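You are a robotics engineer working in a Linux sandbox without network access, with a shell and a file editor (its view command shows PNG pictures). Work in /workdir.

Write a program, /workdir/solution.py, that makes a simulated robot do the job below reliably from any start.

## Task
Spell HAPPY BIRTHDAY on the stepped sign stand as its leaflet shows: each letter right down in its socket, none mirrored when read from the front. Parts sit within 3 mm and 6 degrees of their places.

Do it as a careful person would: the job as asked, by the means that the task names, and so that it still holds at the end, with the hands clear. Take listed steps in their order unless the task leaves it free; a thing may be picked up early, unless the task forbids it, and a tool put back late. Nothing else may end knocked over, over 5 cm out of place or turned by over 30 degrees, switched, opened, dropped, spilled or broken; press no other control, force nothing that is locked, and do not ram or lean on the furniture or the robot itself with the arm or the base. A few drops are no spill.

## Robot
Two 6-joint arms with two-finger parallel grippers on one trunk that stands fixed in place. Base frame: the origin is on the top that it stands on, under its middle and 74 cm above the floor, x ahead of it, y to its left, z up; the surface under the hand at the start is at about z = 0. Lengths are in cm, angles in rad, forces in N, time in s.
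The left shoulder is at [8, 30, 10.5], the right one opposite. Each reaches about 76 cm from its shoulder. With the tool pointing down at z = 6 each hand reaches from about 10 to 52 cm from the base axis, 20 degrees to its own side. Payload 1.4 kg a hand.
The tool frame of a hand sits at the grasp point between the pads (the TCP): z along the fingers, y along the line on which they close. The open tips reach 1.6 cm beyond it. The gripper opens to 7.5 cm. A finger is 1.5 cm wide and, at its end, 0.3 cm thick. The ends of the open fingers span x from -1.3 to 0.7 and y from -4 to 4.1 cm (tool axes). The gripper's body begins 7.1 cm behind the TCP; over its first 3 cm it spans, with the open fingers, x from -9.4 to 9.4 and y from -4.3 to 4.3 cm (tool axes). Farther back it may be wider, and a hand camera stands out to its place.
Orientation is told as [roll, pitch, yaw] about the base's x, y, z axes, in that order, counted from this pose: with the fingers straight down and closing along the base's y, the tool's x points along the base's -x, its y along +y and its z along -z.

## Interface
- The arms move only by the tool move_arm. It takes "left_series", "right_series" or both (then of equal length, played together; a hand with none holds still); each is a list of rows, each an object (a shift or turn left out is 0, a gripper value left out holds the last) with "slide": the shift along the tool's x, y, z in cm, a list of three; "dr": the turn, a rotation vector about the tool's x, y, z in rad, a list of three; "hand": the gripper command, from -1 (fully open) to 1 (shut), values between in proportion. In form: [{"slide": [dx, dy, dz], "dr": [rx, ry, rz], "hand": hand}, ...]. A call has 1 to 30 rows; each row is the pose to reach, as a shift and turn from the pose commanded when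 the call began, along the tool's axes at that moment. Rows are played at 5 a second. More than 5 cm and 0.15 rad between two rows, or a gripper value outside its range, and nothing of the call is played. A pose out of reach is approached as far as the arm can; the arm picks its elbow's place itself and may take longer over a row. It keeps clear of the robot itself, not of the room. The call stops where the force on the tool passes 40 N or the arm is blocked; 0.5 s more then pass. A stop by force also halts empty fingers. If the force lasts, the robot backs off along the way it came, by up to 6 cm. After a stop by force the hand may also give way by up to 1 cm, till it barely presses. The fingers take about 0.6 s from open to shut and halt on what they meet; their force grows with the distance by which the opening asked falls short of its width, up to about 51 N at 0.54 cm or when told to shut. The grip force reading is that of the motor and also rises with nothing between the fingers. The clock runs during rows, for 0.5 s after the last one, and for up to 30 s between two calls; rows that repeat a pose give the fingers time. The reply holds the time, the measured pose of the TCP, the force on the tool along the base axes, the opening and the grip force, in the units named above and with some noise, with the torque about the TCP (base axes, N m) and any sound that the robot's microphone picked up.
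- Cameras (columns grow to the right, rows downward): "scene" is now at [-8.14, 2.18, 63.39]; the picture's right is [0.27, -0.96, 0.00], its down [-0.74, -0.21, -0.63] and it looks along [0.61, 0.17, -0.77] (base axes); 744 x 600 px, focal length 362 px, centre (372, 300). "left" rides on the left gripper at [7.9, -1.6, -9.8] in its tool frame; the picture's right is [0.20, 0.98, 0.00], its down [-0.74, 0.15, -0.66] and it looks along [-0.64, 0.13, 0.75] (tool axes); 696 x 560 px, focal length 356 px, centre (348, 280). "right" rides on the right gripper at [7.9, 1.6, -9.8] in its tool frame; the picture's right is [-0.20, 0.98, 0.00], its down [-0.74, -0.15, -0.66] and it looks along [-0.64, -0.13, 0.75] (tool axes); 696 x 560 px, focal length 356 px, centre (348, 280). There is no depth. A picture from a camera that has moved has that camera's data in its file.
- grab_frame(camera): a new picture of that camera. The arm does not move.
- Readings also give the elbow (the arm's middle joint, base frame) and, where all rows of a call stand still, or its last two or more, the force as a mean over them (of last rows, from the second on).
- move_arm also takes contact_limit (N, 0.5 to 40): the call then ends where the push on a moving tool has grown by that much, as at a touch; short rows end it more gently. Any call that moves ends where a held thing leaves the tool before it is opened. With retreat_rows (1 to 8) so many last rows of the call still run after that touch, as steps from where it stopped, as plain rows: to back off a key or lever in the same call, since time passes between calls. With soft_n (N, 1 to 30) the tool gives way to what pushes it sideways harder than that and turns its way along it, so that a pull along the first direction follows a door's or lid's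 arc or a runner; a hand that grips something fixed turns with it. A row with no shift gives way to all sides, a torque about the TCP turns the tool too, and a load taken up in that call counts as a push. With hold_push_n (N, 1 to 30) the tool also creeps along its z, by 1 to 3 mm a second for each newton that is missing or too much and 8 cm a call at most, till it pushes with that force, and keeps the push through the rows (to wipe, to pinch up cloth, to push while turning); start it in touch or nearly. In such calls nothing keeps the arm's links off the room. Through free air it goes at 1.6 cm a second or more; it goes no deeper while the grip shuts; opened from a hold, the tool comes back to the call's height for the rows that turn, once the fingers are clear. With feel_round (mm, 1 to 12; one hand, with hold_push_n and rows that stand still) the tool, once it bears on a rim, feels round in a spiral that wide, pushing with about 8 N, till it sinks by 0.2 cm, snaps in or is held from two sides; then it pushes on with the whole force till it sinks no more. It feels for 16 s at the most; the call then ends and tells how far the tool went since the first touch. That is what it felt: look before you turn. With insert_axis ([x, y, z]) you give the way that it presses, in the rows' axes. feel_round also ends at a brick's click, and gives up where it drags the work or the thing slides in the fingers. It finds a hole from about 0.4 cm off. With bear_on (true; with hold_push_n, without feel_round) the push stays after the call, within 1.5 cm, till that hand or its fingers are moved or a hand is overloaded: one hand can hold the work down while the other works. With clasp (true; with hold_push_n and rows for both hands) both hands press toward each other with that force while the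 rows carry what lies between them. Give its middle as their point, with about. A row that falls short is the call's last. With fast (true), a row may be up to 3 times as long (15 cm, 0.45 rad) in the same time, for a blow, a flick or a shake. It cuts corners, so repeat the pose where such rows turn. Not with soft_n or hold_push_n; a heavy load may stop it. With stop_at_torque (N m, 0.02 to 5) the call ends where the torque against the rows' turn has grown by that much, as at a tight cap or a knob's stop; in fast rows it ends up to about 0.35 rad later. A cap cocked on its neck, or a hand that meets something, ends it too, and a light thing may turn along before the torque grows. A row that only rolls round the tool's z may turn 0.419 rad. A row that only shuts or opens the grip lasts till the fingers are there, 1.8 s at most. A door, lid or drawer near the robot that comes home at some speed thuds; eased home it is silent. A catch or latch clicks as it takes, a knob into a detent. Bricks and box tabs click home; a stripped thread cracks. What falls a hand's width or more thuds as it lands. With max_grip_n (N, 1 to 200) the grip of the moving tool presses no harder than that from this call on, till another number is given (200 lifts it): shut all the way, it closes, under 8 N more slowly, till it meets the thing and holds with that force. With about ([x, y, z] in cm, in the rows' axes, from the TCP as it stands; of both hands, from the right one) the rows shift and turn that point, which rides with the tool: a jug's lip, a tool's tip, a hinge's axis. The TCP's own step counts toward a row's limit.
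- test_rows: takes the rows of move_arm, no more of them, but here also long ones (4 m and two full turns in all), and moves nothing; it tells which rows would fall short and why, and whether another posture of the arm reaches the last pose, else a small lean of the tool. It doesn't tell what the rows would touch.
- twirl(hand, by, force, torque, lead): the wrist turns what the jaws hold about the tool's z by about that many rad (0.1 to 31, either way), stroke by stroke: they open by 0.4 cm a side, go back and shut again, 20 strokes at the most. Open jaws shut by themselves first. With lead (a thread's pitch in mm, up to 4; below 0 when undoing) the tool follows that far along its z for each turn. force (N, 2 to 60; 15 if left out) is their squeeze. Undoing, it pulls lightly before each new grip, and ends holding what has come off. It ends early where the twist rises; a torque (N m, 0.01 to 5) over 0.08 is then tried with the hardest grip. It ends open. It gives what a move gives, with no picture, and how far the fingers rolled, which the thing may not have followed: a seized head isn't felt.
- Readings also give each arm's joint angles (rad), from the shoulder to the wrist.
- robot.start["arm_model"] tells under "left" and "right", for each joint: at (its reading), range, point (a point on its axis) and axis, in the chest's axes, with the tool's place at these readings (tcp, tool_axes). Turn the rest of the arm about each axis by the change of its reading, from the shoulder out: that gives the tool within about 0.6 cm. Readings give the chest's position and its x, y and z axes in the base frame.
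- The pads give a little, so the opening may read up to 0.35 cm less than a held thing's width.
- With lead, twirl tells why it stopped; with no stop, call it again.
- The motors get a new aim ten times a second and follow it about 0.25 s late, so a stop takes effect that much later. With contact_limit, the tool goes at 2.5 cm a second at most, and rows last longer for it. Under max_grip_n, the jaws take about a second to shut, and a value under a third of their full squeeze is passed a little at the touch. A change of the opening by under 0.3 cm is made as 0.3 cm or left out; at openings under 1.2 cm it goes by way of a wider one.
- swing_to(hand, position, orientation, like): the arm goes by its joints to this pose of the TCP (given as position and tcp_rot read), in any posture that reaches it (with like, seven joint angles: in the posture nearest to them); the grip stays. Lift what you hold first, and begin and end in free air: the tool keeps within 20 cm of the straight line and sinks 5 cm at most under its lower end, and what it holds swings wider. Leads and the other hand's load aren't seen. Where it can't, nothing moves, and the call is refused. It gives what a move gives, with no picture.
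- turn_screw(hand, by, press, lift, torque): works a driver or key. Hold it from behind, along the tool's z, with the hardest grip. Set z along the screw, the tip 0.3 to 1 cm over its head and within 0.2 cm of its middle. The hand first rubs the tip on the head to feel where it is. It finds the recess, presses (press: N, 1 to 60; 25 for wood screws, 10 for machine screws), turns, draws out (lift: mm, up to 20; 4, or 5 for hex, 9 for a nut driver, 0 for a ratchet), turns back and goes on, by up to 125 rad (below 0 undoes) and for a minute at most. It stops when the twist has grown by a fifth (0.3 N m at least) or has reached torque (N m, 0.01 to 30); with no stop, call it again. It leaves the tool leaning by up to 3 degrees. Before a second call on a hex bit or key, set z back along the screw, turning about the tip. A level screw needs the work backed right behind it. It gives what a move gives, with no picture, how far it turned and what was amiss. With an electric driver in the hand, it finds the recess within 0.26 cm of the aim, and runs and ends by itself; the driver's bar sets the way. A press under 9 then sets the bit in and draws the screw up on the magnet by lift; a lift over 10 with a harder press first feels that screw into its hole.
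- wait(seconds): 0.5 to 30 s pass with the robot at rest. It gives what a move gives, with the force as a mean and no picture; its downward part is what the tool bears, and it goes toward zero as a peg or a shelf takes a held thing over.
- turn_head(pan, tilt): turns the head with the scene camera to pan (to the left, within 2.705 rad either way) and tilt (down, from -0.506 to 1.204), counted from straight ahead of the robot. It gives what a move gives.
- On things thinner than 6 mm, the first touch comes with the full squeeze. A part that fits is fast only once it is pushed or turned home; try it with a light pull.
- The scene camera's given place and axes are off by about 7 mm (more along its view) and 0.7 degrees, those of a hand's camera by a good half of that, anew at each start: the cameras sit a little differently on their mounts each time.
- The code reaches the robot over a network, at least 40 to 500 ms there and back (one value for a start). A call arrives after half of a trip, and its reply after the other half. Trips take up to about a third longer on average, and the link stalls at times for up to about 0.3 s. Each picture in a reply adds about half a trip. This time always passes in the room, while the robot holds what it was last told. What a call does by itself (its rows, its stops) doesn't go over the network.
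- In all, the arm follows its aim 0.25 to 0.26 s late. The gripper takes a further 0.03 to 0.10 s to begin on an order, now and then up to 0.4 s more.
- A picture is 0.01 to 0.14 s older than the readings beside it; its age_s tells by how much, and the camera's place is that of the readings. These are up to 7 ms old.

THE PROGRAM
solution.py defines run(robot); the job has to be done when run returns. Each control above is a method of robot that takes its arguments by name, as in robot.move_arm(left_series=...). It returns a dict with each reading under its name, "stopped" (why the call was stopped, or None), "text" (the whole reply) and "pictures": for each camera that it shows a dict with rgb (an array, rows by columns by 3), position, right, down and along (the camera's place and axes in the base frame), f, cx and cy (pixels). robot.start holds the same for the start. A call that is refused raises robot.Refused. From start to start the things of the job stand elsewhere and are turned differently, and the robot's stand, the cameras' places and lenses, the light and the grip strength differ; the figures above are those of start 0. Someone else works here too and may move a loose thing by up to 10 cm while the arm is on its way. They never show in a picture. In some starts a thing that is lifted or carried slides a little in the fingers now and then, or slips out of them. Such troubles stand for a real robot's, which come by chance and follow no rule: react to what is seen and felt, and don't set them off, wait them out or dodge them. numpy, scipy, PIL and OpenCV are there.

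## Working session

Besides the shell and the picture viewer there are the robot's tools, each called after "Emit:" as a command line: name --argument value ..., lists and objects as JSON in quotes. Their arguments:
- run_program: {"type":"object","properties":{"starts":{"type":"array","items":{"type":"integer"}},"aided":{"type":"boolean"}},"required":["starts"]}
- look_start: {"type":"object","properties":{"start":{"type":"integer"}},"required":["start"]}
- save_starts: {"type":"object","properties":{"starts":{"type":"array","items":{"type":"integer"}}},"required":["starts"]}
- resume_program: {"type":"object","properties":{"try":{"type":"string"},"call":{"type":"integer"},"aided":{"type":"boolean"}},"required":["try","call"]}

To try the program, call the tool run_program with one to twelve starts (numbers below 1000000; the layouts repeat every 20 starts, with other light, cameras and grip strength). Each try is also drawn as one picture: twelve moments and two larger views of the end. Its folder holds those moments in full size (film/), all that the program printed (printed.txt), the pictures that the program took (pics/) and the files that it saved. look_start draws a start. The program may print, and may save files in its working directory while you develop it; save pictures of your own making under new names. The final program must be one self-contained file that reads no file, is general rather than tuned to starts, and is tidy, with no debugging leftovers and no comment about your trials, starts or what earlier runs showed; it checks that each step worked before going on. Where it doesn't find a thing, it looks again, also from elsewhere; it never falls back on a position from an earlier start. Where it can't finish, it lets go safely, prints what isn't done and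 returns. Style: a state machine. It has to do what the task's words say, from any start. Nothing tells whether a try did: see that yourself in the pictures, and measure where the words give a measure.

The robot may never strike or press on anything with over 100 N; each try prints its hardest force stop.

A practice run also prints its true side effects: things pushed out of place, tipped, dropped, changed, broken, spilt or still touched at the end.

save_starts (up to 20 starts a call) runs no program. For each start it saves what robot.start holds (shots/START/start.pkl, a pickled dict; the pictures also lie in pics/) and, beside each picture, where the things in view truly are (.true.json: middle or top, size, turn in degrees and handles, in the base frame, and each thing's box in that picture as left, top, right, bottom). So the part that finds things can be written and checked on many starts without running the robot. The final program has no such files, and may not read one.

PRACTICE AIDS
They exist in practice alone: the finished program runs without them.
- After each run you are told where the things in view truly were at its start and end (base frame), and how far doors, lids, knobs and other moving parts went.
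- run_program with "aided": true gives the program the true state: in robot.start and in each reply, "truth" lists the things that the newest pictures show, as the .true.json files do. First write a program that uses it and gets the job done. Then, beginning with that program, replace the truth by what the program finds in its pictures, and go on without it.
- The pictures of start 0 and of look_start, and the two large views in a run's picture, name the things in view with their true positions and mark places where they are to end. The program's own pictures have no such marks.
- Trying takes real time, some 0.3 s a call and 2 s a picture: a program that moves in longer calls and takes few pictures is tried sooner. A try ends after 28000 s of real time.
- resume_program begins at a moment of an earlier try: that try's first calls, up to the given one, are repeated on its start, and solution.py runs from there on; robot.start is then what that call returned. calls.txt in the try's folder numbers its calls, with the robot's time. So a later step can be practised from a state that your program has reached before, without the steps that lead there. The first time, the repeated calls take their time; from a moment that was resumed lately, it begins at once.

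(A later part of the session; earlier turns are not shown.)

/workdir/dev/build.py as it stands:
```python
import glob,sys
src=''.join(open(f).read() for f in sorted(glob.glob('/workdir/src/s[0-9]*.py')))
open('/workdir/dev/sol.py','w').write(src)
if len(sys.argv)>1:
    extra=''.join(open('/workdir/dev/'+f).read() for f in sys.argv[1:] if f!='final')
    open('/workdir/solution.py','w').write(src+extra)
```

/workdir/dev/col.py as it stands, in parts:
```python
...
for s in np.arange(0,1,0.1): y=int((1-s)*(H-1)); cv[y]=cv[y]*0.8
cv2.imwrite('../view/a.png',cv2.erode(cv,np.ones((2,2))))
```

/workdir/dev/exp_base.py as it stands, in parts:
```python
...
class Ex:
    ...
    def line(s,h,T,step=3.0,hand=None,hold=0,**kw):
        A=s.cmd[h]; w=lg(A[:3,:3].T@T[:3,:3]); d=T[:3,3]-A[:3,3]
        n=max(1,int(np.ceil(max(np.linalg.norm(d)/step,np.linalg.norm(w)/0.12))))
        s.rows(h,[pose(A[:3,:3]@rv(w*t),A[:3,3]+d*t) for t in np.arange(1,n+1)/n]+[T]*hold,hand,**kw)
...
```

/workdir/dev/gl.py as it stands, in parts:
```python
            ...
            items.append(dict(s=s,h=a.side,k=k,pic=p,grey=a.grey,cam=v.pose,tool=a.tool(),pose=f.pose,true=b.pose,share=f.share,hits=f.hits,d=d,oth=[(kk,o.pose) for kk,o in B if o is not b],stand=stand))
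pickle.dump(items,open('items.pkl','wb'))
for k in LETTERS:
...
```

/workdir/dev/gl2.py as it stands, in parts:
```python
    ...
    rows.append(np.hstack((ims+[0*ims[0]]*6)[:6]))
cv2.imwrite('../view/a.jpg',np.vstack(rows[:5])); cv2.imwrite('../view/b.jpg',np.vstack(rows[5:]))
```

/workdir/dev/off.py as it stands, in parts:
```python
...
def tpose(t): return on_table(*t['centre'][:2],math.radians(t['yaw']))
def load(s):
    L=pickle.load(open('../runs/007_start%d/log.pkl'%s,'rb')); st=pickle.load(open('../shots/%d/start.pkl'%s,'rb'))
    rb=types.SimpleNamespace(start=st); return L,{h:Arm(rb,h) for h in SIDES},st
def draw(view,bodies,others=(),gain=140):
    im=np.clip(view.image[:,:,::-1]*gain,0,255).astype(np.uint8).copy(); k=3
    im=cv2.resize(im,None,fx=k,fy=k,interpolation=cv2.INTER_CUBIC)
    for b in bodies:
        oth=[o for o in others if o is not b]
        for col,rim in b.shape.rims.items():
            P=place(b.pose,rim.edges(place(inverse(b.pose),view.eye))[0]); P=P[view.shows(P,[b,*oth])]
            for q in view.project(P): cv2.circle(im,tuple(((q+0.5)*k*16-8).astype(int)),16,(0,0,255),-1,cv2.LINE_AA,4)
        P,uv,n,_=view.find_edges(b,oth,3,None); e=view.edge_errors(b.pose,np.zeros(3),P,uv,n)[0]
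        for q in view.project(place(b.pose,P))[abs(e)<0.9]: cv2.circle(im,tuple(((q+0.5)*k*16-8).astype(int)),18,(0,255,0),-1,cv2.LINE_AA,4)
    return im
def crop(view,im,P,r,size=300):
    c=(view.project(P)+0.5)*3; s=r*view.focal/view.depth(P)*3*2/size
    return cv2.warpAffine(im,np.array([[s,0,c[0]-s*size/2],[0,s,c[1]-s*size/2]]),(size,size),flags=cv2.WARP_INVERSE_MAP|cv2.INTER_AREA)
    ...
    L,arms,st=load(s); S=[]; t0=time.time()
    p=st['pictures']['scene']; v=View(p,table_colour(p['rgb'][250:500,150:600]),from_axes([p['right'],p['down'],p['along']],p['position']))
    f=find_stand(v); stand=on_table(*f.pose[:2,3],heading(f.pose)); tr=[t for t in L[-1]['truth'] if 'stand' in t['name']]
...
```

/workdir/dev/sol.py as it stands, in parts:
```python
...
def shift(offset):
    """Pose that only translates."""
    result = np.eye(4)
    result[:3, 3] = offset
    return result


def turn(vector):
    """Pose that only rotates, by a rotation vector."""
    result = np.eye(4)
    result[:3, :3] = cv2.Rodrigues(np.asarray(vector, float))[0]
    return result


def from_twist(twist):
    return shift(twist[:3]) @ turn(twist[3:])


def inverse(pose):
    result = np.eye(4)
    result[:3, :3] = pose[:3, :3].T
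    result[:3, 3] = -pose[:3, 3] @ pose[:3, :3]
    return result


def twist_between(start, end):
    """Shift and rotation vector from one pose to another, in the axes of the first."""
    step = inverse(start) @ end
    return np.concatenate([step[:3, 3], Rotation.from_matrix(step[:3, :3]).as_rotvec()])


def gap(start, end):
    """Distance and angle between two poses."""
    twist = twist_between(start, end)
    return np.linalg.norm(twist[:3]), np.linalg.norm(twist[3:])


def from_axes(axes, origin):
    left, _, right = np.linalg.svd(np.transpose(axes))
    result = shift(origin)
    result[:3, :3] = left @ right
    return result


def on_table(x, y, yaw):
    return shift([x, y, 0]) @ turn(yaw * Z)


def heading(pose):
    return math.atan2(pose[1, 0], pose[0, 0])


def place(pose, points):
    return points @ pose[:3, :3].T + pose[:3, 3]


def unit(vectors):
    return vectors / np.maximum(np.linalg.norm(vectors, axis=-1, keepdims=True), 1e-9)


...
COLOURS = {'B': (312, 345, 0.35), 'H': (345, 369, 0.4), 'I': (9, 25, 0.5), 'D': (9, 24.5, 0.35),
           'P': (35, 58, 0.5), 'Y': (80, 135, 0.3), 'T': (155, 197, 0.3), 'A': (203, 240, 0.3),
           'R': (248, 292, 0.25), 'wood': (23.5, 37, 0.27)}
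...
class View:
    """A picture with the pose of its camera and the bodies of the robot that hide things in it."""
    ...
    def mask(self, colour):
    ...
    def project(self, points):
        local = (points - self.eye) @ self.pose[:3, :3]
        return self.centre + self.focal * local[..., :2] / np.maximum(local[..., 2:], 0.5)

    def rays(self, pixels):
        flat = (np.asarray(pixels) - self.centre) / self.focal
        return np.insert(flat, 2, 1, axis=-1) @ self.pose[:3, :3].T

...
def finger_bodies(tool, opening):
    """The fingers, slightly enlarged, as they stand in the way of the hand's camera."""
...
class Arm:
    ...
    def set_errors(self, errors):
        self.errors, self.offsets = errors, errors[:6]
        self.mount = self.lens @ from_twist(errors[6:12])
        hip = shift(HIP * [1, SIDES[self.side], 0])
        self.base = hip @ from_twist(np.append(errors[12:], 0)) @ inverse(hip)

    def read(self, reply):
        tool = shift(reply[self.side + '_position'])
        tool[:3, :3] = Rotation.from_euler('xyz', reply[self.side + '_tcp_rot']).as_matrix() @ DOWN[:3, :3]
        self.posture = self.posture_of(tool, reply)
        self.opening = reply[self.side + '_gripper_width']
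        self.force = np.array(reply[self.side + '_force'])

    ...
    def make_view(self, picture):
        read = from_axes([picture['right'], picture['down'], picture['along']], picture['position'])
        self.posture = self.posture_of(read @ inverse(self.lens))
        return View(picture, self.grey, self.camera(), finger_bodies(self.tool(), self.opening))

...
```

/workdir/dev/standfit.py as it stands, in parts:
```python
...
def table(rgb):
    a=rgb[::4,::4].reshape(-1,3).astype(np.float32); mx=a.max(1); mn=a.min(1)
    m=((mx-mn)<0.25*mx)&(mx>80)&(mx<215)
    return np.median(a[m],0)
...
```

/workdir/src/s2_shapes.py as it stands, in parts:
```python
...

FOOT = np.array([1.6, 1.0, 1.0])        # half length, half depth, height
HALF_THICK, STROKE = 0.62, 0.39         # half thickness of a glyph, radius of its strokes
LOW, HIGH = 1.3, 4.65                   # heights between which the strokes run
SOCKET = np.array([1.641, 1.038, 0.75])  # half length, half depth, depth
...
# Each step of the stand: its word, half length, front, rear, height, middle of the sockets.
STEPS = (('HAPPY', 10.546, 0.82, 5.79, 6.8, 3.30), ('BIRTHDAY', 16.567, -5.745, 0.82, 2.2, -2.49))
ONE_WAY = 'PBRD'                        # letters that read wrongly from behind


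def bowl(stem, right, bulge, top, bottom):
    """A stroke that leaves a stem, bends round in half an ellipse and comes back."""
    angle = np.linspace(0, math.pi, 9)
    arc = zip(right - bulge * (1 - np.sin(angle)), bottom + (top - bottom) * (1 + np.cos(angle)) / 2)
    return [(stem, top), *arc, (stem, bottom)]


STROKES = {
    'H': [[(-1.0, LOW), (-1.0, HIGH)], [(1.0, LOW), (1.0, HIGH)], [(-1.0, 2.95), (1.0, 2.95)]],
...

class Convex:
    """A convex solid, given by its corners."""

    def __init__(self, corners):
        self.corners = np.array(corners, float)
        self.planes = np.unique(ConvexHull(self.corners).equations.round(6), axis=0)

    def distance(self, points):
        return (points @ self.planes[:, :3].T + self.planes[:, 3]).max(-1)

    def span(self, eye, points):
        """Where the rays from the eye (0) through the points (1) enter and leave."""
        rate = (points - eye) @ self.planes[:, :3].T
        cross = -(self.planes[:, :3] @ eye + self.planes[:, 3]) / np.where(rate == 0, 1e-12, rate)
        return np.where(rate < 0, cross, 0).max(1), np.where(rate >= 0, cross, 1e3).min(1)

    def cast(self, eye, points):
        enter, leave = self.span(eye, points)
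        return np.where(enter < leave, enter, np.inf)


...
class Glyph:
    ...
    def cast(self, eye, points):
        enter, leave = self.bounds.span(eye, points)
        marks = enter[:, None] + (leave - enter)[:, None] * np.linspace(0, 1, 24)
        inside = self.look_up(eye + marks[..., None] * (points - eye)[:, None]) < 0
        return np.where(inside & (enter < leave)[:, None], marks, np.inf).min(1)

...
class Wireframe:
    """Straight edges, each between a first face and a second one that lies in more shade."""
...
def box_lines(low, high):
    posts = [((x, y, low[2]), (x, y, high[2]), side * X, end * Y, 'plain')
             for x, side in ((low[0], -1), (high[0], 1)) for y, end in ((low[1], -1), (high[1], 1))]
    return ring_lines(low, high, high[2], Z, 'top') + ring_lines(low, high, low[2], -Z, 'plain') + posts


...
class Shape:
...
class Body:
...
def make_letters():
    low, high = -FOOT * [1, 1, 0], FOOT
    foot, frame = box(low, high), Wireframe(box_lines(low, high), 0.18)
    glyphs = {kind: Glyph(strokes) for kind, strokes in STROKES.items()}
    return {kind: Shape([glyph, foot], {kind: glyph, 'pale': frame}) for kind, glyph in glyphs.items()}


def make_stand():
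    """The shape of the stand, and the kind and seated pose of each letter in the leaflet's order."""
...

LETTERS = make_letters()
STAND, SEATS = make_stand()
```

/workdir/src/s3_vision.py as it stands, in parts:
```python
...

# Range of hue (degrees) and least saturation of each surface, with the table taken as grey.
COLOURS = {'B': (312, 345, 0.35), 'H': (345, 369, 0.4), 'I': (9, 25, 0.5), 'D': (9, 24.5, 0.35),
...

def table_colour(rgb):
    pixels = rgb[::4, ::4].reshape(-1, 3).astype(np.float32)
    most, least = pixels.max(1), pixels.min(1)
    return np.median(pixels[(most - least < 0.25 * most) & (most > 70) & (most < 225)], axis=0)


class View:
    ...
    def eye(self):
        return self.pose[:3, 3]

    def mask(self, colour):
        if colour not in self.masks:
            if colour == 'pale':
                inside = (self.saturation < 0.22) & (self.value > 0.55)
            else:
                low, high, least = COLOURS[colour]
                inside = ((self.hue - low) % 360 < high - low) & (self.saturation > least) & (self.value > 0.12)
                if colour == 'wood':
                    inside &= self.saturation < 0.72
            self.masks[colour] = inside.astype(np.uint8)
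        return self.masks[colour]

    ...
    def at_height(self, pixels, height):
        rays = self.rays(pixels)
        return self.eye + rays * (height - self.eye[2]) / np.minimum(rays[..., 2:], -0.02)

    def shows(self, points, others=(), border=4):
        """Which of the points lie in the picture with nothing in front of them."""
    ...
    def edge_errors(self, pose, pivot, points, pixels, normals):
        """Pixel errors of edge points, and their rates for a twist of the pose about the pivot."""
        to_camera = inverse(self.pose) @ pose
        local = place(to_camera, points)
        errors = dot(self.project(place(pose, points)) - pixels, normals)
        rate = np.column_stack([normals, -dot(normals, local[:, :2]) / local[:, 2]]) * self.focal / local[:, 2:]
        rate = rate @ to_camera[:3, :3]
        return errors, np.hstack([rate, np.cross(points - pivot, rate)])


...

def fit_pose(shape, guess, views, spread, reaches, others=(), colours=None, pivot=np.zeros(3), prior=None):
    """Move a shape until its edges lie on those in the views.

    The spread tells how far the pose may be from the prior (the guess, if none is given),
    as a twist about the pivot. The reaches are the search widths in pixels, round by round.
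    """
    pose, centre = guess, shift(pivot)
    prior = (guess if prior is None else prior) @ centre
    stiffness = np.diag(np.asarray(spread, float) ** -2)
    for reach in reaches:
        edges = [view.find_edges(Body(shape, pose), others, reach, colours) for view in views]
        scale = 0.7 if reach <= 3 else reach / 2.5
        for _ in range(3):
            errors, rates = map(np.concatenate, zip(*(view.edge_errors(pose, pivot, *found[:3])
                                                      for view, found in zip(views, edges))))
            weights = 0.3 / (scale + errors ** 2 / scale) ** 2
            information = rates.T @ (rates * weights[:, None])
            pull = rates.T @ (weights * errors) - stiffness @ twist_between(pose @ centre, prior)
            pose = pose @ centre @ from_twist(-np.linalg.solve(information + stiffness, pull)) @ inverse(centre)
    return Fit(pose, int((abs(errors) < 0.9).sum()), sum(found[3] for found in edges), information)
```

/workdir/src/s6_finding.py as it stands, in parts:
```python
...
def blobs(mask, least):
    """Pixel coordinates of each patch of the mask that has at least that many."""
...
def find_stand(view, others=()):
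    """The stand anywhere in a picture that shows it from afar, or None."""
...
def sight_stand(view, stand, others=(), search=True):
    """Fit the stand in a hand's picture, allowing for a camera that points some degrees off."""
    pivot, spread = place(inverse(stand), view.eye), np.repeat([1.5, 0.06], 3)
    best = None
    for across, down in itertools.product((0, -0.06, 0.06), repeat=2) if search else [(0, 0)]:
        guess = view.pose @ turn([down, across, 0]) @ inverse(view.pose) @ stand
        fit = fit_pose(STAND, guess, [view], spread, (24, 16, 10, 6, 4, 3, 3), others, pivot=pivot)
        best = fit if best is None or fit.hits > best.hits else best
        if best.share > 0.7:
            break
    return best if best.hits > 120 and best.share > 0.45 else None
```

```bash
cd /workdir/src; python - <<'EOF'
s=open('s2_shapes.py').read()
s=s.replace("FOOT = np.array([1.6, 1.0, 1.0]) ","FOOT = np.array([1.6, 1.0, 0.98])").replace("0.62, 0.39   ","0.638, 0.393 ").replace("1.3, 4.65  ","1.18, 4.66 ")
a=s.index("STROKES = {"); b=s.index("class Convex")
s=s[:a]+'''STEM = [(-0.993, LOW), (-0.993, HIGH)]
STROKES = {
    'H': [STEM, [(0.993, LOW), (0.993, HIGH)], [(-0.99, 2.97), (0.99, 2.97)]],
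    'A': [[(-1.07, LOW), (0, HIGH), (1.07, LOW)], [(-0.7, 2.16), (0.7, 2.16)]],
    'P': [STEM, bowl(1.04, 0.91, HIGH, 2.77)],
    'Y': [[(-1.09, HIGH), (0, 2.86), (1.09, HIGH)], [(0, LOW), (0, 2.86)]],
    'B': [STEM, bowl(0.89, 0.82, HIGH, 3.22), bowl(1.05, 1.3, 3.22, LOW)],
    'I': [[(0, LOW), (0, HIGH)], [(-0.59, HIGH), (0.59, HIGH)], [(-0.59, LOW), (0.59, LOW)]],
    'R': [STEM, bowl(0.99, 0.84, HIGH, 2.86), [(-0.04, 2.86), (1.02, LOW)]],
    'T': [[(0, LOW), (0, HIGH)], [(-1.085, HIGH), (1.085, HIGH)]],
    'D': [STEM, bowl(1.09, 1.65, HIGH, LOW)],
}


'''+s[b:]
s=s.replace('def bowl(stem, right, bulge, top, bottom):\n    """A stroke that leaves a stem','def bowl(right, bulge, top, bottom):\n    """A stroke that leaves the stem').replace("[(stem, top), *arc, (stem, bottom)]","[(STEM[0][0], top), *arc, (STEM[0][0], bottom)]")
s=s.replace("Wireframe(box_lines(low, high), 0.18)","Wireframe(box_lines(low + 0.18 * Z, high), 0.18)")
s=s.replace("6.8, 3.30), ('BIRTHDAY', 16.567, -5.745, 0.82, 2.2, -2.49)","6.7, 3.30), ('BIRTHDAY', 16.567, -5.745, 0.815, 2.07, -2.482)").replace("10.546, 0.82, 5.79","10.547, 0.815, 5.797")
open('s2_shapes.py','w').write(s)
EOF
cd ../dev; python build.py; python off.py | grep "^\[[34]"| cut -c1-60; python gl.py; cat > col2.py <<'EOF'
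from off import *
items=[i for i in pickle.load(open('items.pkl','rb')) if i['share']>0.65]
st={k:[] for k in LETTERS}
for i in items:
    v=View(i['pic'],i['grey'],i['cam'],finger_bodies(i['tool'],7.5)); m=np.zeros(v.hue.shape,np.uint8)
    for pc in (v.project(place(i['pose'],LETTERS[i['k']].solids[0].pieces))*16).astype(np.int32): cv2.fillConvexPoly(m,cv2.convexHull(pc),1,8,4)
    m=cv2.erode(m,np.ones((5,5)))>0
    if m.sum()>50 and v.mask(i['k'])[m].mean()>0.6: st[i['k']].append(np.column_stack([v.hue[m],v.saturation[m],v.value[m]])[::3])
for k,a in st.items():
    a=np.vstack(a); a=a[a[:,1]>0.2]; c=(COLOURS[k][0]+COLOURS[k][1])/2; a[:,0]=(a[:,0]-c+180)%360-180+c; print(k,*[np.percentile(a[:,j],[2,10,50,90,98]).round(2) for j in range(3)])
# wood
cal=pickle.load(open('cal.pkl','rb')); W=[]
for s in (3,10,15):
    L,arms,_=load(s)
    for h in arms: arms[h].set_errors(cal[s][1][h])
    w=[]
    for l in [l for l in L if l['tag']==('stand',)][::6]:
        v=arms[l['cam']].make_view(l['pic']); uv=np.stack(np.meshgrid(np.arange(0,696,3),np.arange(0,230,3)),-1).reshape(-1,2)
        hit=np.isfinite(Body(STAND,cal[s][0]).cast(v.eye,v.eye+v.rays(uv))); uv=uv[hit]; a=np.column_stack([x[uv[:,1],uv[:,0]] for x in (v.hue,v.saturation,v.value)]); w.append(a[(a[:,0]<45)&(a[:,1]>0.2)])
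    a=np.vstack(w); W.append(a); print('wood',s,*[np.percentile(a[:,j],[2,10,50,90,98]).round(2) for j in range(3)])
im=np.zeros((400,1000,3),np.float32)
for c,a in ((0,np.vstack(W)),(1,np.vstack(st['D'])),(2,np.vstack(st['I']))):
    im[:,:500,c]=np.histogram2d(a[:,1],a[:,0],(80,100),[[0,1],[0,50]])[0].repeat(5,0).repeat(5,1)/len(a)
    im[:,500:,c]=np.histogram2d(a[:,1],a[:,2],(80,100),[[0,1],[0,2]])[0].repeat(5,0).repeat(5,1)/len(a)
im=np.clip(im*300,0,1)**0.4*255
im[::40]=90; im[:,::50]=90
cv2.imwrite('../view/a.png',im)
EOF
python col2.py
```

```text
[39.664  7.108] -87.42168144679589 [1.6 0.4 1.  0.8 0.2 0.8 
[38.     8.589] -86.78274588333194 [0.7 0.3 0.3 0.7 0.4 0.6 
[40.137  8.773] -91.90968753357964 [0.7 1.1 0.4 0.8 0.7 0.7 
H 55 0.91 94.0 [ 0.05   0.105 -0.026  0.001 -0.     0.008]
A 29 0.95 73.0 [ 0.026  0.041 -0.011 -0.     0.     0.005]
P 48 0.89 67.5 [-0.162  0.033  0.002  0.002  0.     0.004]
Y 83 0.95 75.0 [-0.048 -0.035 -0.043  0.001 -0.001  0.003]
B 40 0.91 72.0 [ 0.09   0.02  -0.003  0.001 -0.001  0.007]
I 13 0.82 70.0 [ 0.026 -0.075 -0.055 -0.007  0.005  0.007]
R 93 0.93 82.0 [-0.011 -0.007 -0.001  0.002  0.001  0.009]
T 58 0.94 71.5 [ 0.026  0.05  -0.039  0.002  0.002  0.009]
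D 37 0.83 65.0 [-0.084  0.026 -0.    -0.007  0.001 -0.001]
H [357.81 358.3  359.02 360.11 361.29] [0.44 0.58 0.71 0.76 0.85] [0.54 0.69 0.95 1.33 1.61]
A [218.53 219.19 220.42 223.01 226.95] [0.38 0.58 0.72 0.76 0.79] [0.61 0.73 0.94 1.23 1.45]
P [35.2  37.48 40.77 43.3  46.78] [0.52 0.64 0.81 0.89 0.96] [0.52 0.79 1.23 1.71 2.08]
Y [102.31 103.56 105.38 107.59 109.13] [0.37 0.49 0.63 0.74 0.81] [0.5  0.61 0.79 1.12 1.32]
B [321.91 329.78 332.45 336.59 340.92] [0.43 0.57 0.72 0.76 0.86] [0.4  0.69 1.03 1.64 2.14]
I [15.9  17.48 19.44 21.19 24.74] [0.61 0.71 0.8  0.85 0.87] [0.84 0.97 1.27 1.66 1.83]
R [262.65 264.2  266.02 268.82 272.77] [0.34 0.47 0.57 0.62 0.68] [0.38 0.6  0.86 1.27 1.5 ]
T [171.72 173.46 175.97 177.12 177.76] [0.34 0.45 0.64 0.73 0.77] [0.46 0.54 0.76 1.13 1.23]
D [15.46 17.79 20.03 21.53 22.46] [0.34 0.45 0.58 0.65 0.78] [0.3  0.47 0.66 1.02 1.21]
wood 3 [27.26 28.59 30.57 32.37 32.98] [0.37 0.41 0.46 0.58 0.63] [0.45 0.66 1.02 1.35 1.57]
wood 10 [24.71 27.29 29.35 31.23 32.27] [0.34 0.38 0.44 0.55 0.62] [0.44 0.61 1.07 1.45 1.63]
wood 15 [24.99 27.54 29.44 31.11 31.89] [0.39 0.42 0.47 0.56 0.67] [0.41 0.65 1.11 1.52 1.79][ WARN:0@1.349] global loadsave.cpp:1063 imwrite_ Unsupported depth image for selected encoder is fallbacked to CV_8U.
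```

View /workdir/view/a.png

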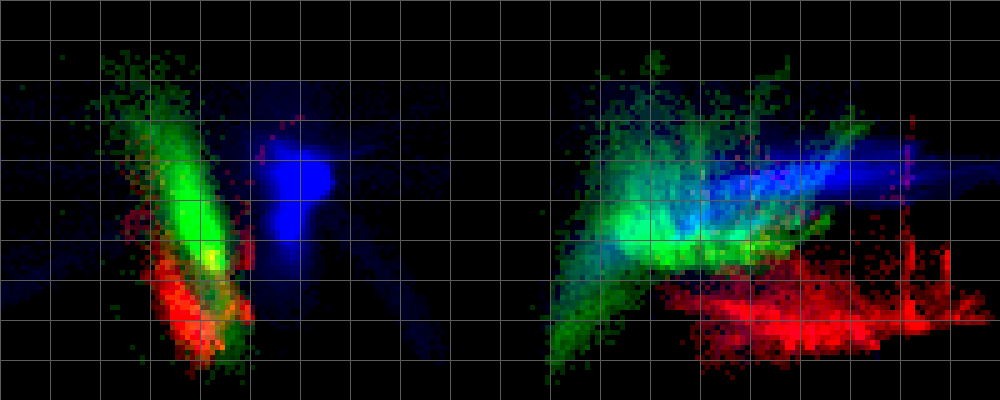

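```bash
cd /workdir/src; python - <<'EOF'
s=open('s3_vision.py').read()
a=s.index("# Range of hue"); b=s.index("def table_colour")
s=s[:a]+'''# Ranges of hue (degrees) and of saturation for each surface, with the table taken as grey.
COLOURS = {'B': [(312, 346, 0.35, 1)], 'H': [(346, 369, 0.38, 1)], 'I': [(9, 24, 0.5, 1), (9, 29, 0.7, 1)],
           'D': [(9, 24.5, 0.32, 1)], 'P': [(35, 60, 0.52, 1), (29, 60, 0.72, 1)], 'Y': [(80, 135, 0.3, 1)],
           'T': [(155, 197, 0.3, 1)], 'A': [(203, 240, 0.3, 1)], 'R': [(248, 292, 0.25, 1)],
           'wood': [(23.5, 37, 0.27, 0.72)], 'pale': [(0, 361, -1, 0.22)]}


'''+s[b:]
a=s.index("            if colour == 'pale':"); b=s.index("            self.masks[colour] =")
s=s[:a]+'''            inside = np.zeros(self.hue.shape, bool)
            for first, last, least, most in COLOURS[colour]:
                hue = (self.hue >= first) & (self.hue < last) | (self.hue < last - 360)
                inside |= hue & (self.saturation > least) & (self.saturation <= most)
            inside &= self.value > (0.55 if colour == 'pale' else 0.15)
'''+s[b:]
open('s3_vision.py','w').write(s)
s=open('s2_shapes.py').read()
s=s.replace('''LETTERS = make_letters()
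STAND, SEATS = make_stand()
''','''def make_leaflet():
    """The folded card behind the stand, from the middle of its lower front edge."""
    half, depth, height = LEAFLET_SIZE
    corners = [(x, y, z) for x in (-half, half) for y, z in ((0, 0), (depth, 0), (depth / 2, height))]
    return Shape([Convex(corners)])


def resting_poses(shape):
    """Poses in which a letter lies on the table: on its front, its back, either side, or its head."""
    glyph, foot = shape.solids
    planes = ConvexHull(np.vstack([glyph.pieces.reshape(-1, 3), foot.corners])).equations
    poses = []
    for side in (-Y, Y, -X, X, Z):
        near = planes[planes[:, :3] @ side > 0.85]
        plane = near[np.argmax(near[:, :3] @ [0, 0, 2.0] + near[:, 3])]
        pose = shift(-plane[3] * Z)
        pose[:3, :3] = Rotation.align_vectors([-Z], [plane[:3]])[0].as_matrix()
        poses.append(pose)
    return poses


LETTERS = make_letters()
LYING = {kind: resting_poses(shape) for kind, shape in LETTERS.items()}
STAND, SEATS = make_stand()
LEAFLET = make_leaflet()
''')
s=s.replace("ONE_WAY =","LEAFLET_SIZE = (21.0, 19.3, 26.5)       # half width, depth, height\nONE_WAY =")
open('s2_shapes.py','w').write(s)
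EOF
cat >> s6_finding.py <<'EOF'

def find_leaflet(views, stand):
    """The card behind the stand: the pose at which its outline has paper inside and less light outside."""
    half, depth, height = LEAFLET_SIZE
    up = unit(np.array([0, depth / 2, height]))
    foot = np.linspace(-half, half, 40)[:, None] * X
    rise = np.linspace(1, math.hypot(depth / 2, height), 20)[:, None] * up
    outline = np.vstack([foot, foot + rise[-1], rise - half * X, rise + half * X])
    outward = np.repeat([-up, up, -X, X], [40, 40, 20, 20], axis=0)
    best = stand @ shift([4, 9.2, 0])
    for span, margin in (([10, 5, 0.2], 0.7), ([1.5, 1, 0.04], 0.3)):
        poses = np.array([best @ on_table(*step) for step in itertools.product(*np.linspace(-1, 1, 15) * np.c_[span])])
        score = np.zeros(len(poses))
        for view in views:
            sides = [np.einsum('nij,kj->nki', poses[:, :3, :3], outline + way * margin * outward) + poses[:, None, :3, 3]
                     for way in (-1, 1)]
            inner, outer = (cv2.remap(view.value, view.project(side).astype(np.float32), None, cv2.INTER_LINEAR)
                            for side in sides)
            score += (np.clip(inner - outer, -0.15, 0.15) * (outer > 0.7)).mean(1)
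        best = poses[score.argmax()]
    return best


class Patch:
    """What a view tells about one colour round a point: 1 where it is, -1 where not, 0 where hidden."""

    DENSITY = 9.0   # pixels per cm

    def __init__(self, view, kind, point, radius, others):
        self.view, self.glyph = view, LETTERS[kind].solids[0]
        self.scale = self.DENSITY * view.depth(point) / view.focal
        self.size = int(2 * radius * self.DENSITY)
        self.origin = view.project(point) - self.size / 2 / self.scale
        ticks = np.arange(self.size) / self.scale
        pixels = (np.stack(np.meshgrid(ticks, ticks), -1) + self.origin).astype(np.float32)
        own, hue, saturation = (cv2.remap(layer, pixels, None, cv2.INTER_NEAREST)
                                for layer in (view.mask(kind), view.hue, view.saturation))
        coarse = pixels[::2, ::2]
        points = view.eye + view.rays(coarse.reshape(-1, 2)) * (view.depth(point) - 1.0)
        clear = view.shows(points, others, border=0).reshape(coarse.shape[:2]).astype(np.uint8)
        clear = cv2.erode(cv2.resize(clear, own.shape, interpolation=cv2.INTER_NEAREST), np.ones((3, 3))) > 0
        coloured = (saturation > 0.4) & ((hue < 23) | (hue > 36) | (saturation > 0.72))
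        self.evidence = (clear * np.where(own > 0, 1, np.where(coloured, -0.3, -1))).astype(np.float32)

    def draw(self, pose):
        canvas = np.zeros((self.size, self.size), np.uint8)
        pieces = (self.view.project(place(pose, self.glyph.pieces)) - self.origin) * self.scale * 16
        for piece in pieces.astype(np.int32):
            cv2.fillConvexPoly(canvas, cv2.convexHull(piece), 1, cv2.LINE_8, 4)
        return canvas

    def slide(self, pose):
        """Shift a pose over the table to where its outline covers the colour best; with that cover."""
        canvas = self.draw(pose)
        left, top, width, height = cv2.boundingRect(canvas)
        if width == 0:
            return 0.0, pose
        cover = cv2.matchTemplate(self.evidence, canvas[top:top + height, left:left + width].astype(np.float32), cv2.TM_CCORR)
        _, best, _, corner = cv2.minMaxLoc(cover)
        middle = place(pose, 3 * Z)
        moved = self.view.at_height(self.view.project(middle) + np.subtract(corner, (left, top)) / self.scale, middle[2])
        return best, shift(moved - middle) @ pose

    def overlap(self, pose):
        """Agreement of the glyph's outline with the colour (0 to 1), and the share of it that is in sight."""
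        canvas = self.draw(pose)
        inside, near = canvas > 0, cv2.dilate(canvas, np.ones((11, 11))) > 0
        core = cv2.erode(canvas, np.ones((3, 3))) > 0
        both = (inside & (self.evidence > 0)).sum()
        wrong = -self.evidence[core & (self.evidence < 0)].sum() + (near & ~inside & (self.evidence > 0)).sum()
        return both / max(both + wrong, 1), (self.evidence[inside] != 0).sum() / max(inside.sum(), 1)


@dataclass(eq=False)
class Letter(Body):
    kind: str = ''
    quality: float = 0.0    # how well it fitted the picture, 0 to 1
    lead: float = 0.0       # by how much better than when turned round
    range: float = 99.0     # how far off the camera was

    @property
    def upright(self):
        return self.pose[2, 2] > 0.97


def judge(view, kind, guess, others, spread=(1, 1, 0.15, 0.008, 0.008, 0.3), reaches=(8, 5, 3, 3)):
    """Fit a letter from a guess at its pose, and tell how well it fits. The spread is in the table's axes."""
    level = shift(place(guess, 2.5 * Z))
    shape, own = LETTERS[kind], inverse(guess) @ level
    fit = fit_pose(shape, guess, [view], spread, reaches, others, [kind], pivot=own)
    letter = Letter(shape, fit.pose, kind)
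    overlap, in_sight = Patch(view, kind, letter.middle, 4.5, others).overlap(fit.pose)
    letter.range = float(np.linalg.norm(letter.middle - view.eye))
    letter.quality = overlap * (0.5 + 0.5 * fit.share) * min(1, in_sight / 0.6)
    return letter


def match_letter(view, kind, pixels, others, rests):
    """The letter that explains a patch of colour best, among the given ways of resting on the table."""
    height = np.mean([place(rest, 3 * Z)[2] for rest in rests])
    point = view.at_height(pixels.mean(0), height)
    extent = np.ptp(pixels, axis=0).max() * view.depth(point) / view.focal
    patch = Patch(view, kind, point, np.clip(extent / 2 + 2.5, 5, 8), others)
    tries = []
    for rest, yaw in itertools.product(rests, np.arange(0, 2 * math.pi, math.pi / 12)):
        pose = turn(yaw * Z) @ rest
        tries.append(patch.slide(shift((point - place(pose, 3 * Z)) * [1, 1, 0]) @ pose))
    found = []
    for _, pose in sorted(tries, key=lambda each: -each[0]):
        if all(difference(kind, pose, other.pose)[1] > 0.4 for other in found):
            found.append(judge(view, kind, pose, others))
        if len(found) == 3:
            break
    best = max(found, key=lambda letter: letter.quality)
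    if kind in ONE_WAY:
        found.append(judge(view, kind, patch.slide(best.pose @ turn(math.pi * Z))[1], others))
        best = max(found, key=lambda letter: letter.quality)
    rivals = [letter.quality for letter in found if difference(kind, letter.pose, best.pose)[1] > 0.8]
    best.lead = best.quality - max(rivals, default=0)
    return best


def likenesses(kind, pose):
    """The poses in which a letter looks the same as in this one."""
    return [pose] if kind in ONE_WAY else [pose, pose @ turn(math.pi * Z)]


def difference(kind, pose, other):
    """Distance of the middles and angle between two poses of a letter."""
    middle = shift(2.5 * Z)
    return min((gap(like @ middle, other @ middle) for like in likenesses(kind, pose)), key=lambda pair: pair[1])


def colour_patches(view, known, fixtures):
    """Kind and pixels of each patch of a letter's colour and size that no known letter explains."""
    taken = np.zeros(view.hue.shape, np.uint8)
    for letter in known:
        if view.depth(letter.middle) > 4:
            for piece in view.project(place(letter.pose, letter.shape.solids[0].pieces)).astype(np.int32):
                cv2.fillConvexPoly(taken, cv2.convexHull(piece), 1)
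    free = 1 - cv2.dilate(taken, np.ones((5, 5)))
    for kind in LETTERS:
        for pixels in blobs(view.mask(kind) & free, 40):
            point = view.at_height(pixels.mean(0), 2.5)
            area = len(pixels) * (view.depth(point) / view.focal) ** 2
            if not (2.0 < area < 45 and np.linalg.norm(point - view.eye) < 85 and view.shows(point[None], fixtures)[0]):
                continue
            glow = np.median((view.saturation + 0.25 * view.value)[pixels[:, 1], pixels[:, 0]])
            if kind not in 'ID' or (kind == 'I') == (glow > 0.95):
                yield kind, pixels

EOF
python - <<'EOF'
s=open('/workdir/src/s3_vision.py').read()
s=s.replace('''        rate = rate @ to_camera[:3, :3]
        return errors, np.hstack([rate, np.cross(points - pivot, rate)])''','''        rate = rate @ (to_camera @ pivot)[:3, :3]
        return errors, np.hstack([rate, np.cross(place(inverse(pivot), points), rate)])''')
s=s.replace("pivot=np.zeros(3), prior","pivot=np.eye(4), prior").replace("""    pose, centre = guess, shift(pivot)
    prior = (guess if prior is None else prior) @ centre""","""    pose, prior = guess, (guess if prior is None else prior) @ pivot""").replace("pose @ centre, prior","pose @ pivot, prior").replace("pose @ centre @ from_twist(-np.linalg.solve(information + stiffness, pull)) @ inverse(centre)","pose @ pivot @ from_twist(-np.linalg.solve(information + stiffness, pull)) @ inverse(pivot)")
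s=s.replace("as a twist about the pivot. The reaches","as a twist of the pivot, a frame fixed to the shape. The reaches")
open('/workdir/src/s3_vision.py','w').write(s)
s=open('/workdir/src/s6_finding.py').read()
s=s.replace("pivot, spread = place(inverse(stand), view.eye),","pivot, spread = shift(place(inverse(stand), view.eye)),")
open('/workdir/src/s6_finding.py','w').write(s)
EOF
cd ../dev; python build.py; sed -i 's/np.zeros(3),P,uv,n/np.eye(4),P,uv,n/' off.py; cat > det.py <<'EOF'
from off import *
import time,collections
cal=pickle.load(open('cal.pkl','rb')); R=[]; t0=time.time(); nv=0; miss=[]
for s in (3,10,15):
    L,arms,st=load(s); stand=cal[s][0]; Wt=tpose([t for t in L[-1]['truth'] if 'stand' in t['name']][0]); A=stand@inverse(Wt)
    for h in arms: arms[h].set_errors(cal[s][1][h])
    p=L[0]['pic']; v=View(p,table_colour(p['rgb'][250:500,150:600]),from_axes([p['right'],p['down'],p['along']],p['position']))
    v.pose=stand@inverse(find_stand(v).pose)@v.pose
    lf=find_leaflet([v],stand); t=[t for l in L for t in l['truth'] if 'leaflet' in t['name']]
    print(s,twist_between(stand,lf),t and twist_between(A@tpose(t[0])@shift(-9.65*Y),lf))
    fix=[Body(STAND,stand),Body(LEAFLET,lf)]
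    for l in L[::5]:
        v=arms[l['cam']].make_view(l['pic']) if l['cam'] in arms else v; nv+=1
        B=[(t['name'][8].upper(),A@tpose(t)) for t in l['truth'] if 'letter' in t['name']]; got=set()
        for k,px in colour_patches(v,[],fix):
            m=match_letter(v,k,px,fix,[np.eye(4)]); d=min([(*difference(k,m.pose,P),j) for j,(kk,P) in enumerate(B) if kk==k],default=(99,0,-1))
            R.append((l['cam']=='scene',k,m.quality,m.lead,m.range,*d[:2],m,v if (d[0]>1 or d[1]>0.3)==(m.quality>0.6) and len(R)<900 else None))
            if R[-1][-1] is not None: R[-1]=R[-1][:-1]+(crop(v,draw(v,[m],fix),m.middle,5,200),)
            if d[0]<1: got.add(d[2])
        for j,(k,P) in enumerate(B):
            X8=place(P,LETTERS[k].solids[0].bounds.corners)
            if j not in got and v.shows(X8,fix+[Body(LETTERS[kk],PP) for kk,PP in B if PP is not P]).all(): miss.append((s,l['cam'],k,round(np.linalg.norm(P[:3,3]-v.eye))))
print((time.time()-t0)/nv,'s/view',len(R),'missed',miss)
for sc in (True,False):
  for lo,hi in ((0,.3),(.3,.5),(.5,.6),(.6,.7),(.7,.8),(.8,1.1)):
    Q=[r for r in R if r[0]==sc and lo<=r[2]<hi]; print(sc,lo,len(Q),'false',sum(r[5]>1.2 for r in Q),'yaw wrong',[(r[1],round(r[3],2),round(r[4]),round(r[6],1)) for r in Q if r[5]<1.2 and r[6]>0.25 and lo>=.5])
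Q=[r for r in R if r[2]>0.7 and r[5]<1.2 and not r[0]]
print(np.percentile([r[5] for r in Q],[50,90,99]),np.percentile([r[6] for r in Q],[50,90,99]),np.percentile([r[3] for r in Q if r[1] in ONE_WAY],[10,25,50,90]))
ims=[]
for r in R:
    if r[-1] is not None and r[2]>0.4: cv2.putText(r[-1],'%s %.2f %d %.1f %.1f'%(r[1],r[2],r[4],r[5],r[6]),(2,14),0,0.5,(255,255,255),1); ims.append(r[-1])
print(len(ims)); ims=(ims[::len(ims)//40+1]+[0*ims[0]]*40)[:40]
cv2.imwrite('../view/a.jpg',np.vstack([np.hstack(ims[i:i+8]) for i in range(0,40,8)]))
EOF
python det.py
```

```text
3 [-0.282 10.486  0.     0.     0.     0.046] [0.211 0.884 0.    0.    0.    0.046]
10 [-2.345 10.182  0.     0.     0.     0.006] [0.143 0.833 0.    0.    0.    0.041]
15 [-4.576 14.057  0.     0.     0.     0.011] [-0.182  5.858  0.     0.     0.    -0.023]
0.26960443366657605 s/view 467 missed [(10, 'scene', 'Y', 88), (15, 'scene', 'Y', 89)]
True 0 12 false 12 yaw wrong []
True 0.3 0 false 0 yaw wrong []
True 0.5 5 false 5 yaw wrong []
True 0.6 0 false 0 yaw wrong []
True 0.7 2 false 0 yaw wrong []
True 0.8 35 false 0 yaw wrong []
False 0 62 false 54 yaw wrong []
False 0.3 72 false 63 yaw wrong []
False 0.5 17 false 7 yaw wrong []
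False 0.6 13 false 1 yaw wrong [('P', np.float64(0.03), 29, np.float64(0.4))]
False 0.7 17 false 1 yaw wrong []
False 0.8 232 false 0 yaw wrong [('D', np.float64(0.0), 25, np.float64(3.0)), ('I', np.float64(0.21), 55, np.float64(0.4)), ('D', np.float64(0.0), 31, np.float64(3.0))]
[0.191 0.393 0.704] [0.016 0.046 0.289] [0.059 0.154 0.263 0.422]
20
```

View /workdir/view/a.jpg

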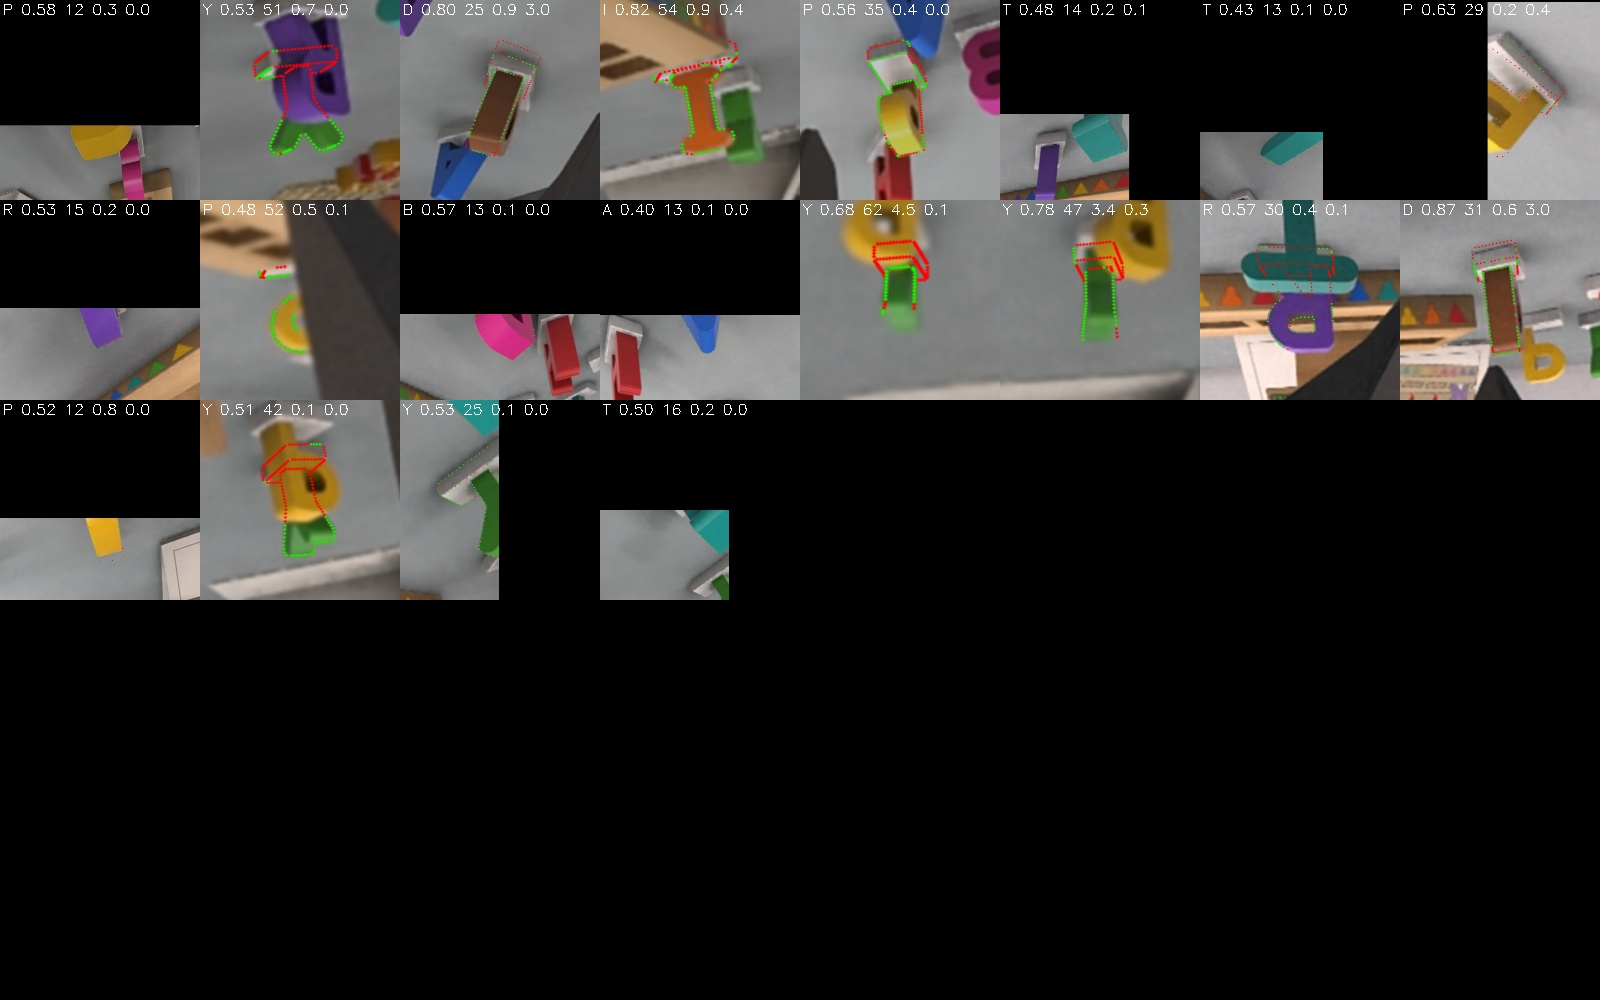

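```bash
cd /workdir/dev; cat > lf.py <<'EOF'
from off import *
ims=[]
def scene(p):
    v=View(p,table_colour(p['rgb'][250:500,150:600]),from_axes([p['right'],p['down'],p['along']],p['position'])); f=find_stand(v)
    stand=on_table(*f.pose[:2,3],heading(f.pose)); v.pose=stand@inverse(f.pose)@v.pose; return v,stand,f
for s in (3,10,15):
    L,arms,st=load(s); v,stand,f=scene(L[0]['pic']); Wt=tpose([t for t in L[-1]['truth'] if 'stand' in t['name']][0]); A=stand@inverse(Wt)
    t=[t for l in L for t in l['truth'] if 'leaflet' in t['name']][0]; print(t)
    lf=find_leaflet([v],stand); im=L[0]['pic']['rgb'][:,:,::-1].copy()
    for P,c in ((lf,(0,0,255)),(A@tpose(t)@shift(-9.65*Y),(0,255,0))):
        C=v.project(place(P,LEAFLET.solids[0].corners)).round().astype(int)
        for a,b in ((0,3),(3,5),(5,2),(2,0),(0,1),(1,2),(3,4),(4,5)): cv2.line(im,tuple(C[a]),tuple(C[b]),c,1)
    ims.append(im[:400,60:700])
cv2.imwrite('../view/a.jpg',np.hstack(ims))
for s in range(20):
    st=pickle.load(open('../shots/%d/start.pkl'%s,'rb')); v,stand,f=scene(st['pictures']['scene']); print(s,f.hits,round(f.share,2),twist_between(stand,f.pose)[2:5],twist_between(stand,find_leaflet([v],stand))[[0,1,5]])
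EOF
python lf.py
```

```text
{'name': 'birthday sign leaflet', 'centre': [58.1, 8.4, 13.3], 'size': [42.0, 19.3, 26.5], 'yaw': -87.0, 'tilt': 0, 'foot_top_z': [0.0, 26.5]}
{'name': 'birthday sign leaflet', 'centre': [56.9, 12.6, 13.3], 'size': [42.0, 19.3, 26.5], 'yaw': -88.0, 'tilt': 0, 'foot_top_z': [0.0, 26.5]}
{'name': 'birthday sign leaflet', 'centre': [59.0, 12.3, 13.3], 'size': [42.0, 19.3, 26.5], 'yaw': -90.0, 'tilt': 0, 'foot_top_z': [0.0, 26.5]}
0 678 0.87 [-1.068 -0.007  0.   ] [11.143  6.629 -0.011]
1 662 0.84 [-0.203 -0.    -0.009] [ 4.152 11.359  0.103]
2 652 0.81 [-0.664 -0.003 -0.004] [ 5.277 12.317  0.137]
3 675 0.87 [ 0.348 -0.001 -0.003] [-0.48  10.623  0.04 ]
4 311 0.4 [-0.015 -0.001  0.005] [ 4.024 13.056 -0.069]
5 671 0.85 [-0.304 -0.01   0.002] [-6.226  6.765 -0.006]
6 661 0.85 [ 0.01  -0.017  0.004] [-6.253 11.595  0.114]
7 674 0.85 [-0.459 -0.003 -0.01 ] [-5.358 14.163 -0.034]
8 630 0.78 [ 0.299 -0.007 -0.003] [ 2.398 10.617  0.023]
9 621 0.77 [1.174 0.001 0.002] [ 1.832 10.829  0.091]
10 661 0.85 [-0.675 -0.008 -0.006] [-2.298 10.176  0.006]
11 665 0.86 [-0.508  0.001 -0.002] [ 6.857 12.343 -0.017]
12 635 0.79 [-0.508 -0.019 -0.008] [-2.925 10.492  0.011]
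13 664 0.86 [ 0.434 -0.004  0.006] [-2.769 11.697  0.206]
14 673 0.85 [-0.314 -0.001  0.003] [ 4.202 10.194 -0.051]
15 670 0.86 [ 0.762 -0.001  0.003] [-4.361 14.051  0.011]
16 662 0.84 [ 0.106 -0.005  0.   ] [ 2.369 14.635  0.011]
17 667 0.85 [-0.625 -0.009 -0.006] [ 2.571 14.2   -0.017]
18 647 0.8 [-0.056  0.002  0.001] [6.429 6.343 0.   ]
19 656 0.81 [-0.135 -0.001 -0.001] [-1.237 11.226  0.08 ]
```

View /workdir/view/a.jpg

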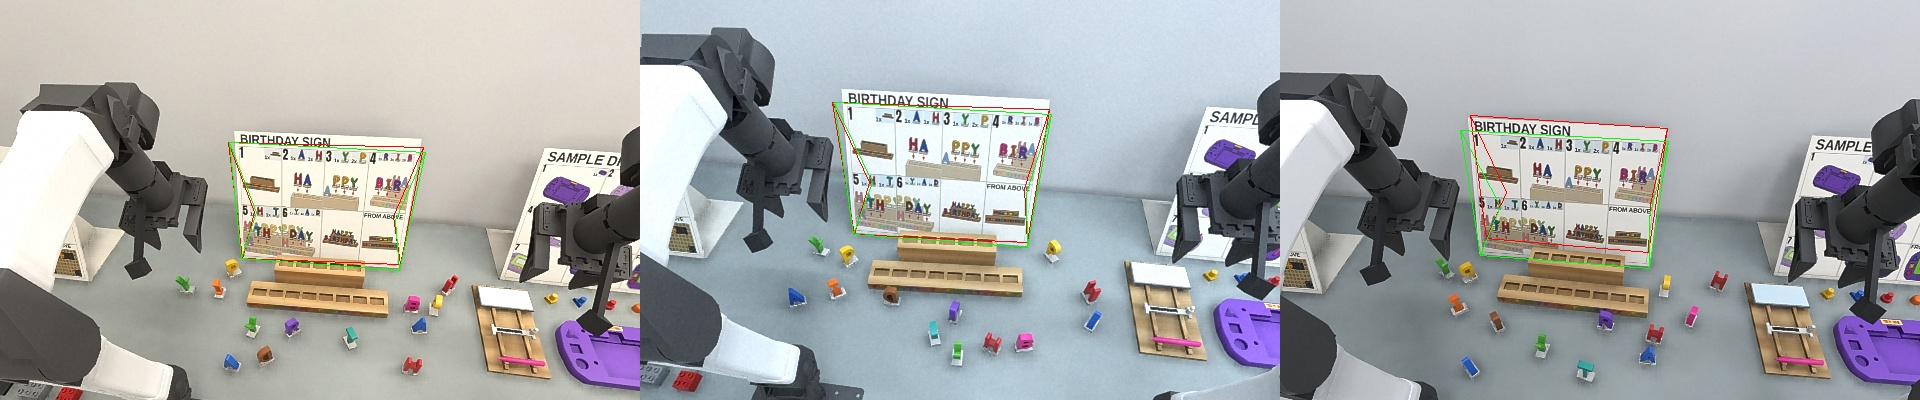

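```bash
cd /workdir/src; python - <<'EOF'
s=open('s2_shapes.py').read()
s=s.replace("LEAFLET_SIZE = (21.0, 19.3, 26.5)       # half width, depth, height","LEAFLET_SIZE = (21.0, 19.3, 14.5, 26.5)  # half width, depth, how far back its top lies, height")
s=s.replace("    half, depth, height = LEAFLET_SIZE","    half, depth, ridge, height = LEAFLET_SIZE").replace("(depth / 2, height)","(ridge, height)")
open('s2_shapes.py','w').write(s)
s=open('s6_finding.py').read()
s=s.replace("half, depth, height = LEAFLET_SIZE","half, _, ridge, height = LEAFLET_SIZE").replace("depth / 2","ridge").replace("shift([4, 9.2, 0])","shift(9.2 * Y)")
open('s6_finding.py','w').write(s)
EOF
cd ../dev; python build.py; cat > lf2.py <<'EOF'
from off import *
def scene(p):
    v=View(p,table_colour(p['rgb'][250:500,150:600]),from_axes([p['right'],p['down'],p['along']],p['position'])); f=find_stand(v)
    stand=on_table(*f.pose[:2,3],heading(f.pose)); v.pose=stand@inverse(f.pose)@v.pose; return v,stand,f
for s in (3,10,15):
    L,arms,st=load(s); v,stand,f=scene(L[0]['pic']); Wt=tpose([t for t in L[-1]['truth'] if 'stand' in t['name']][0]); A=stand@inverse(Wt)
    t=[t for l in L for t in l['truth'] if 'leaflet' in t['name']][0]
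    for r in (13.4,14,14.5,15,15.5):
        sol.LEAFLET_SIZE=(21,19.3,r,26.5); print(s,r,twist_between(A@tpose(t)@shift(-9.65*Y),find_leaflet([v],stand))[[0,1,5]])
st=pickle.load(open('../shots/4/start.pkl','rb')); p=st['pictures']['scene']; v,stand,f=scene(p); print(table_colour(p['rgb'][250:500,150:600]))
im=draw(v,[Body(STAND,stand)]); c=v.project(stand[:3,3]).astype(int); sl=np.s_[c[1]-70:c[1]+70,c[0]-120:c[0]+120]
cv2.imwrite('../view/a.jpg',np.vstack([im[(c[1]-70)*3:(c[1]+70)*3,(c[0]-120)*3:(c[0]+120)*3],cv2.resize(np.dstack([v.mask('wood')[sl]*255,v.mask('P')[sl]*255,v.mask('D')[sl]*255]),None,fx=3,fy=3)]))
EOF
python lf2.py
```

```text
3 13.4 [0.049 1.287 0.017]
3 14 [0.09  0.574 0.017]
3 14.5 [0.077 0.586 0.017]
3 15 [-0.071  0.573  0.011]
3 15.5 [-0.154  0.437 -0.   ]
10 13.4 [-0.123  1.543  0.012]
10 14 [0.046 0.979 0.029]
10 14.5 [0.261 0.837 0.041]
10 15 [-0.167  0.692  0.001]
10 15.5 [0.059 0.11  0.001]
15 13.4 [-0.047  2.136  0.022]
15 14 [-0.232  0.846 -0.001]
15 14.5 [-0.232  0.846 -0.001]
15 15 [-0.232  0.846 -0.001]
15 15.5 [-0.672 -0.75  -0.052]
[139. 153. 153.]
```

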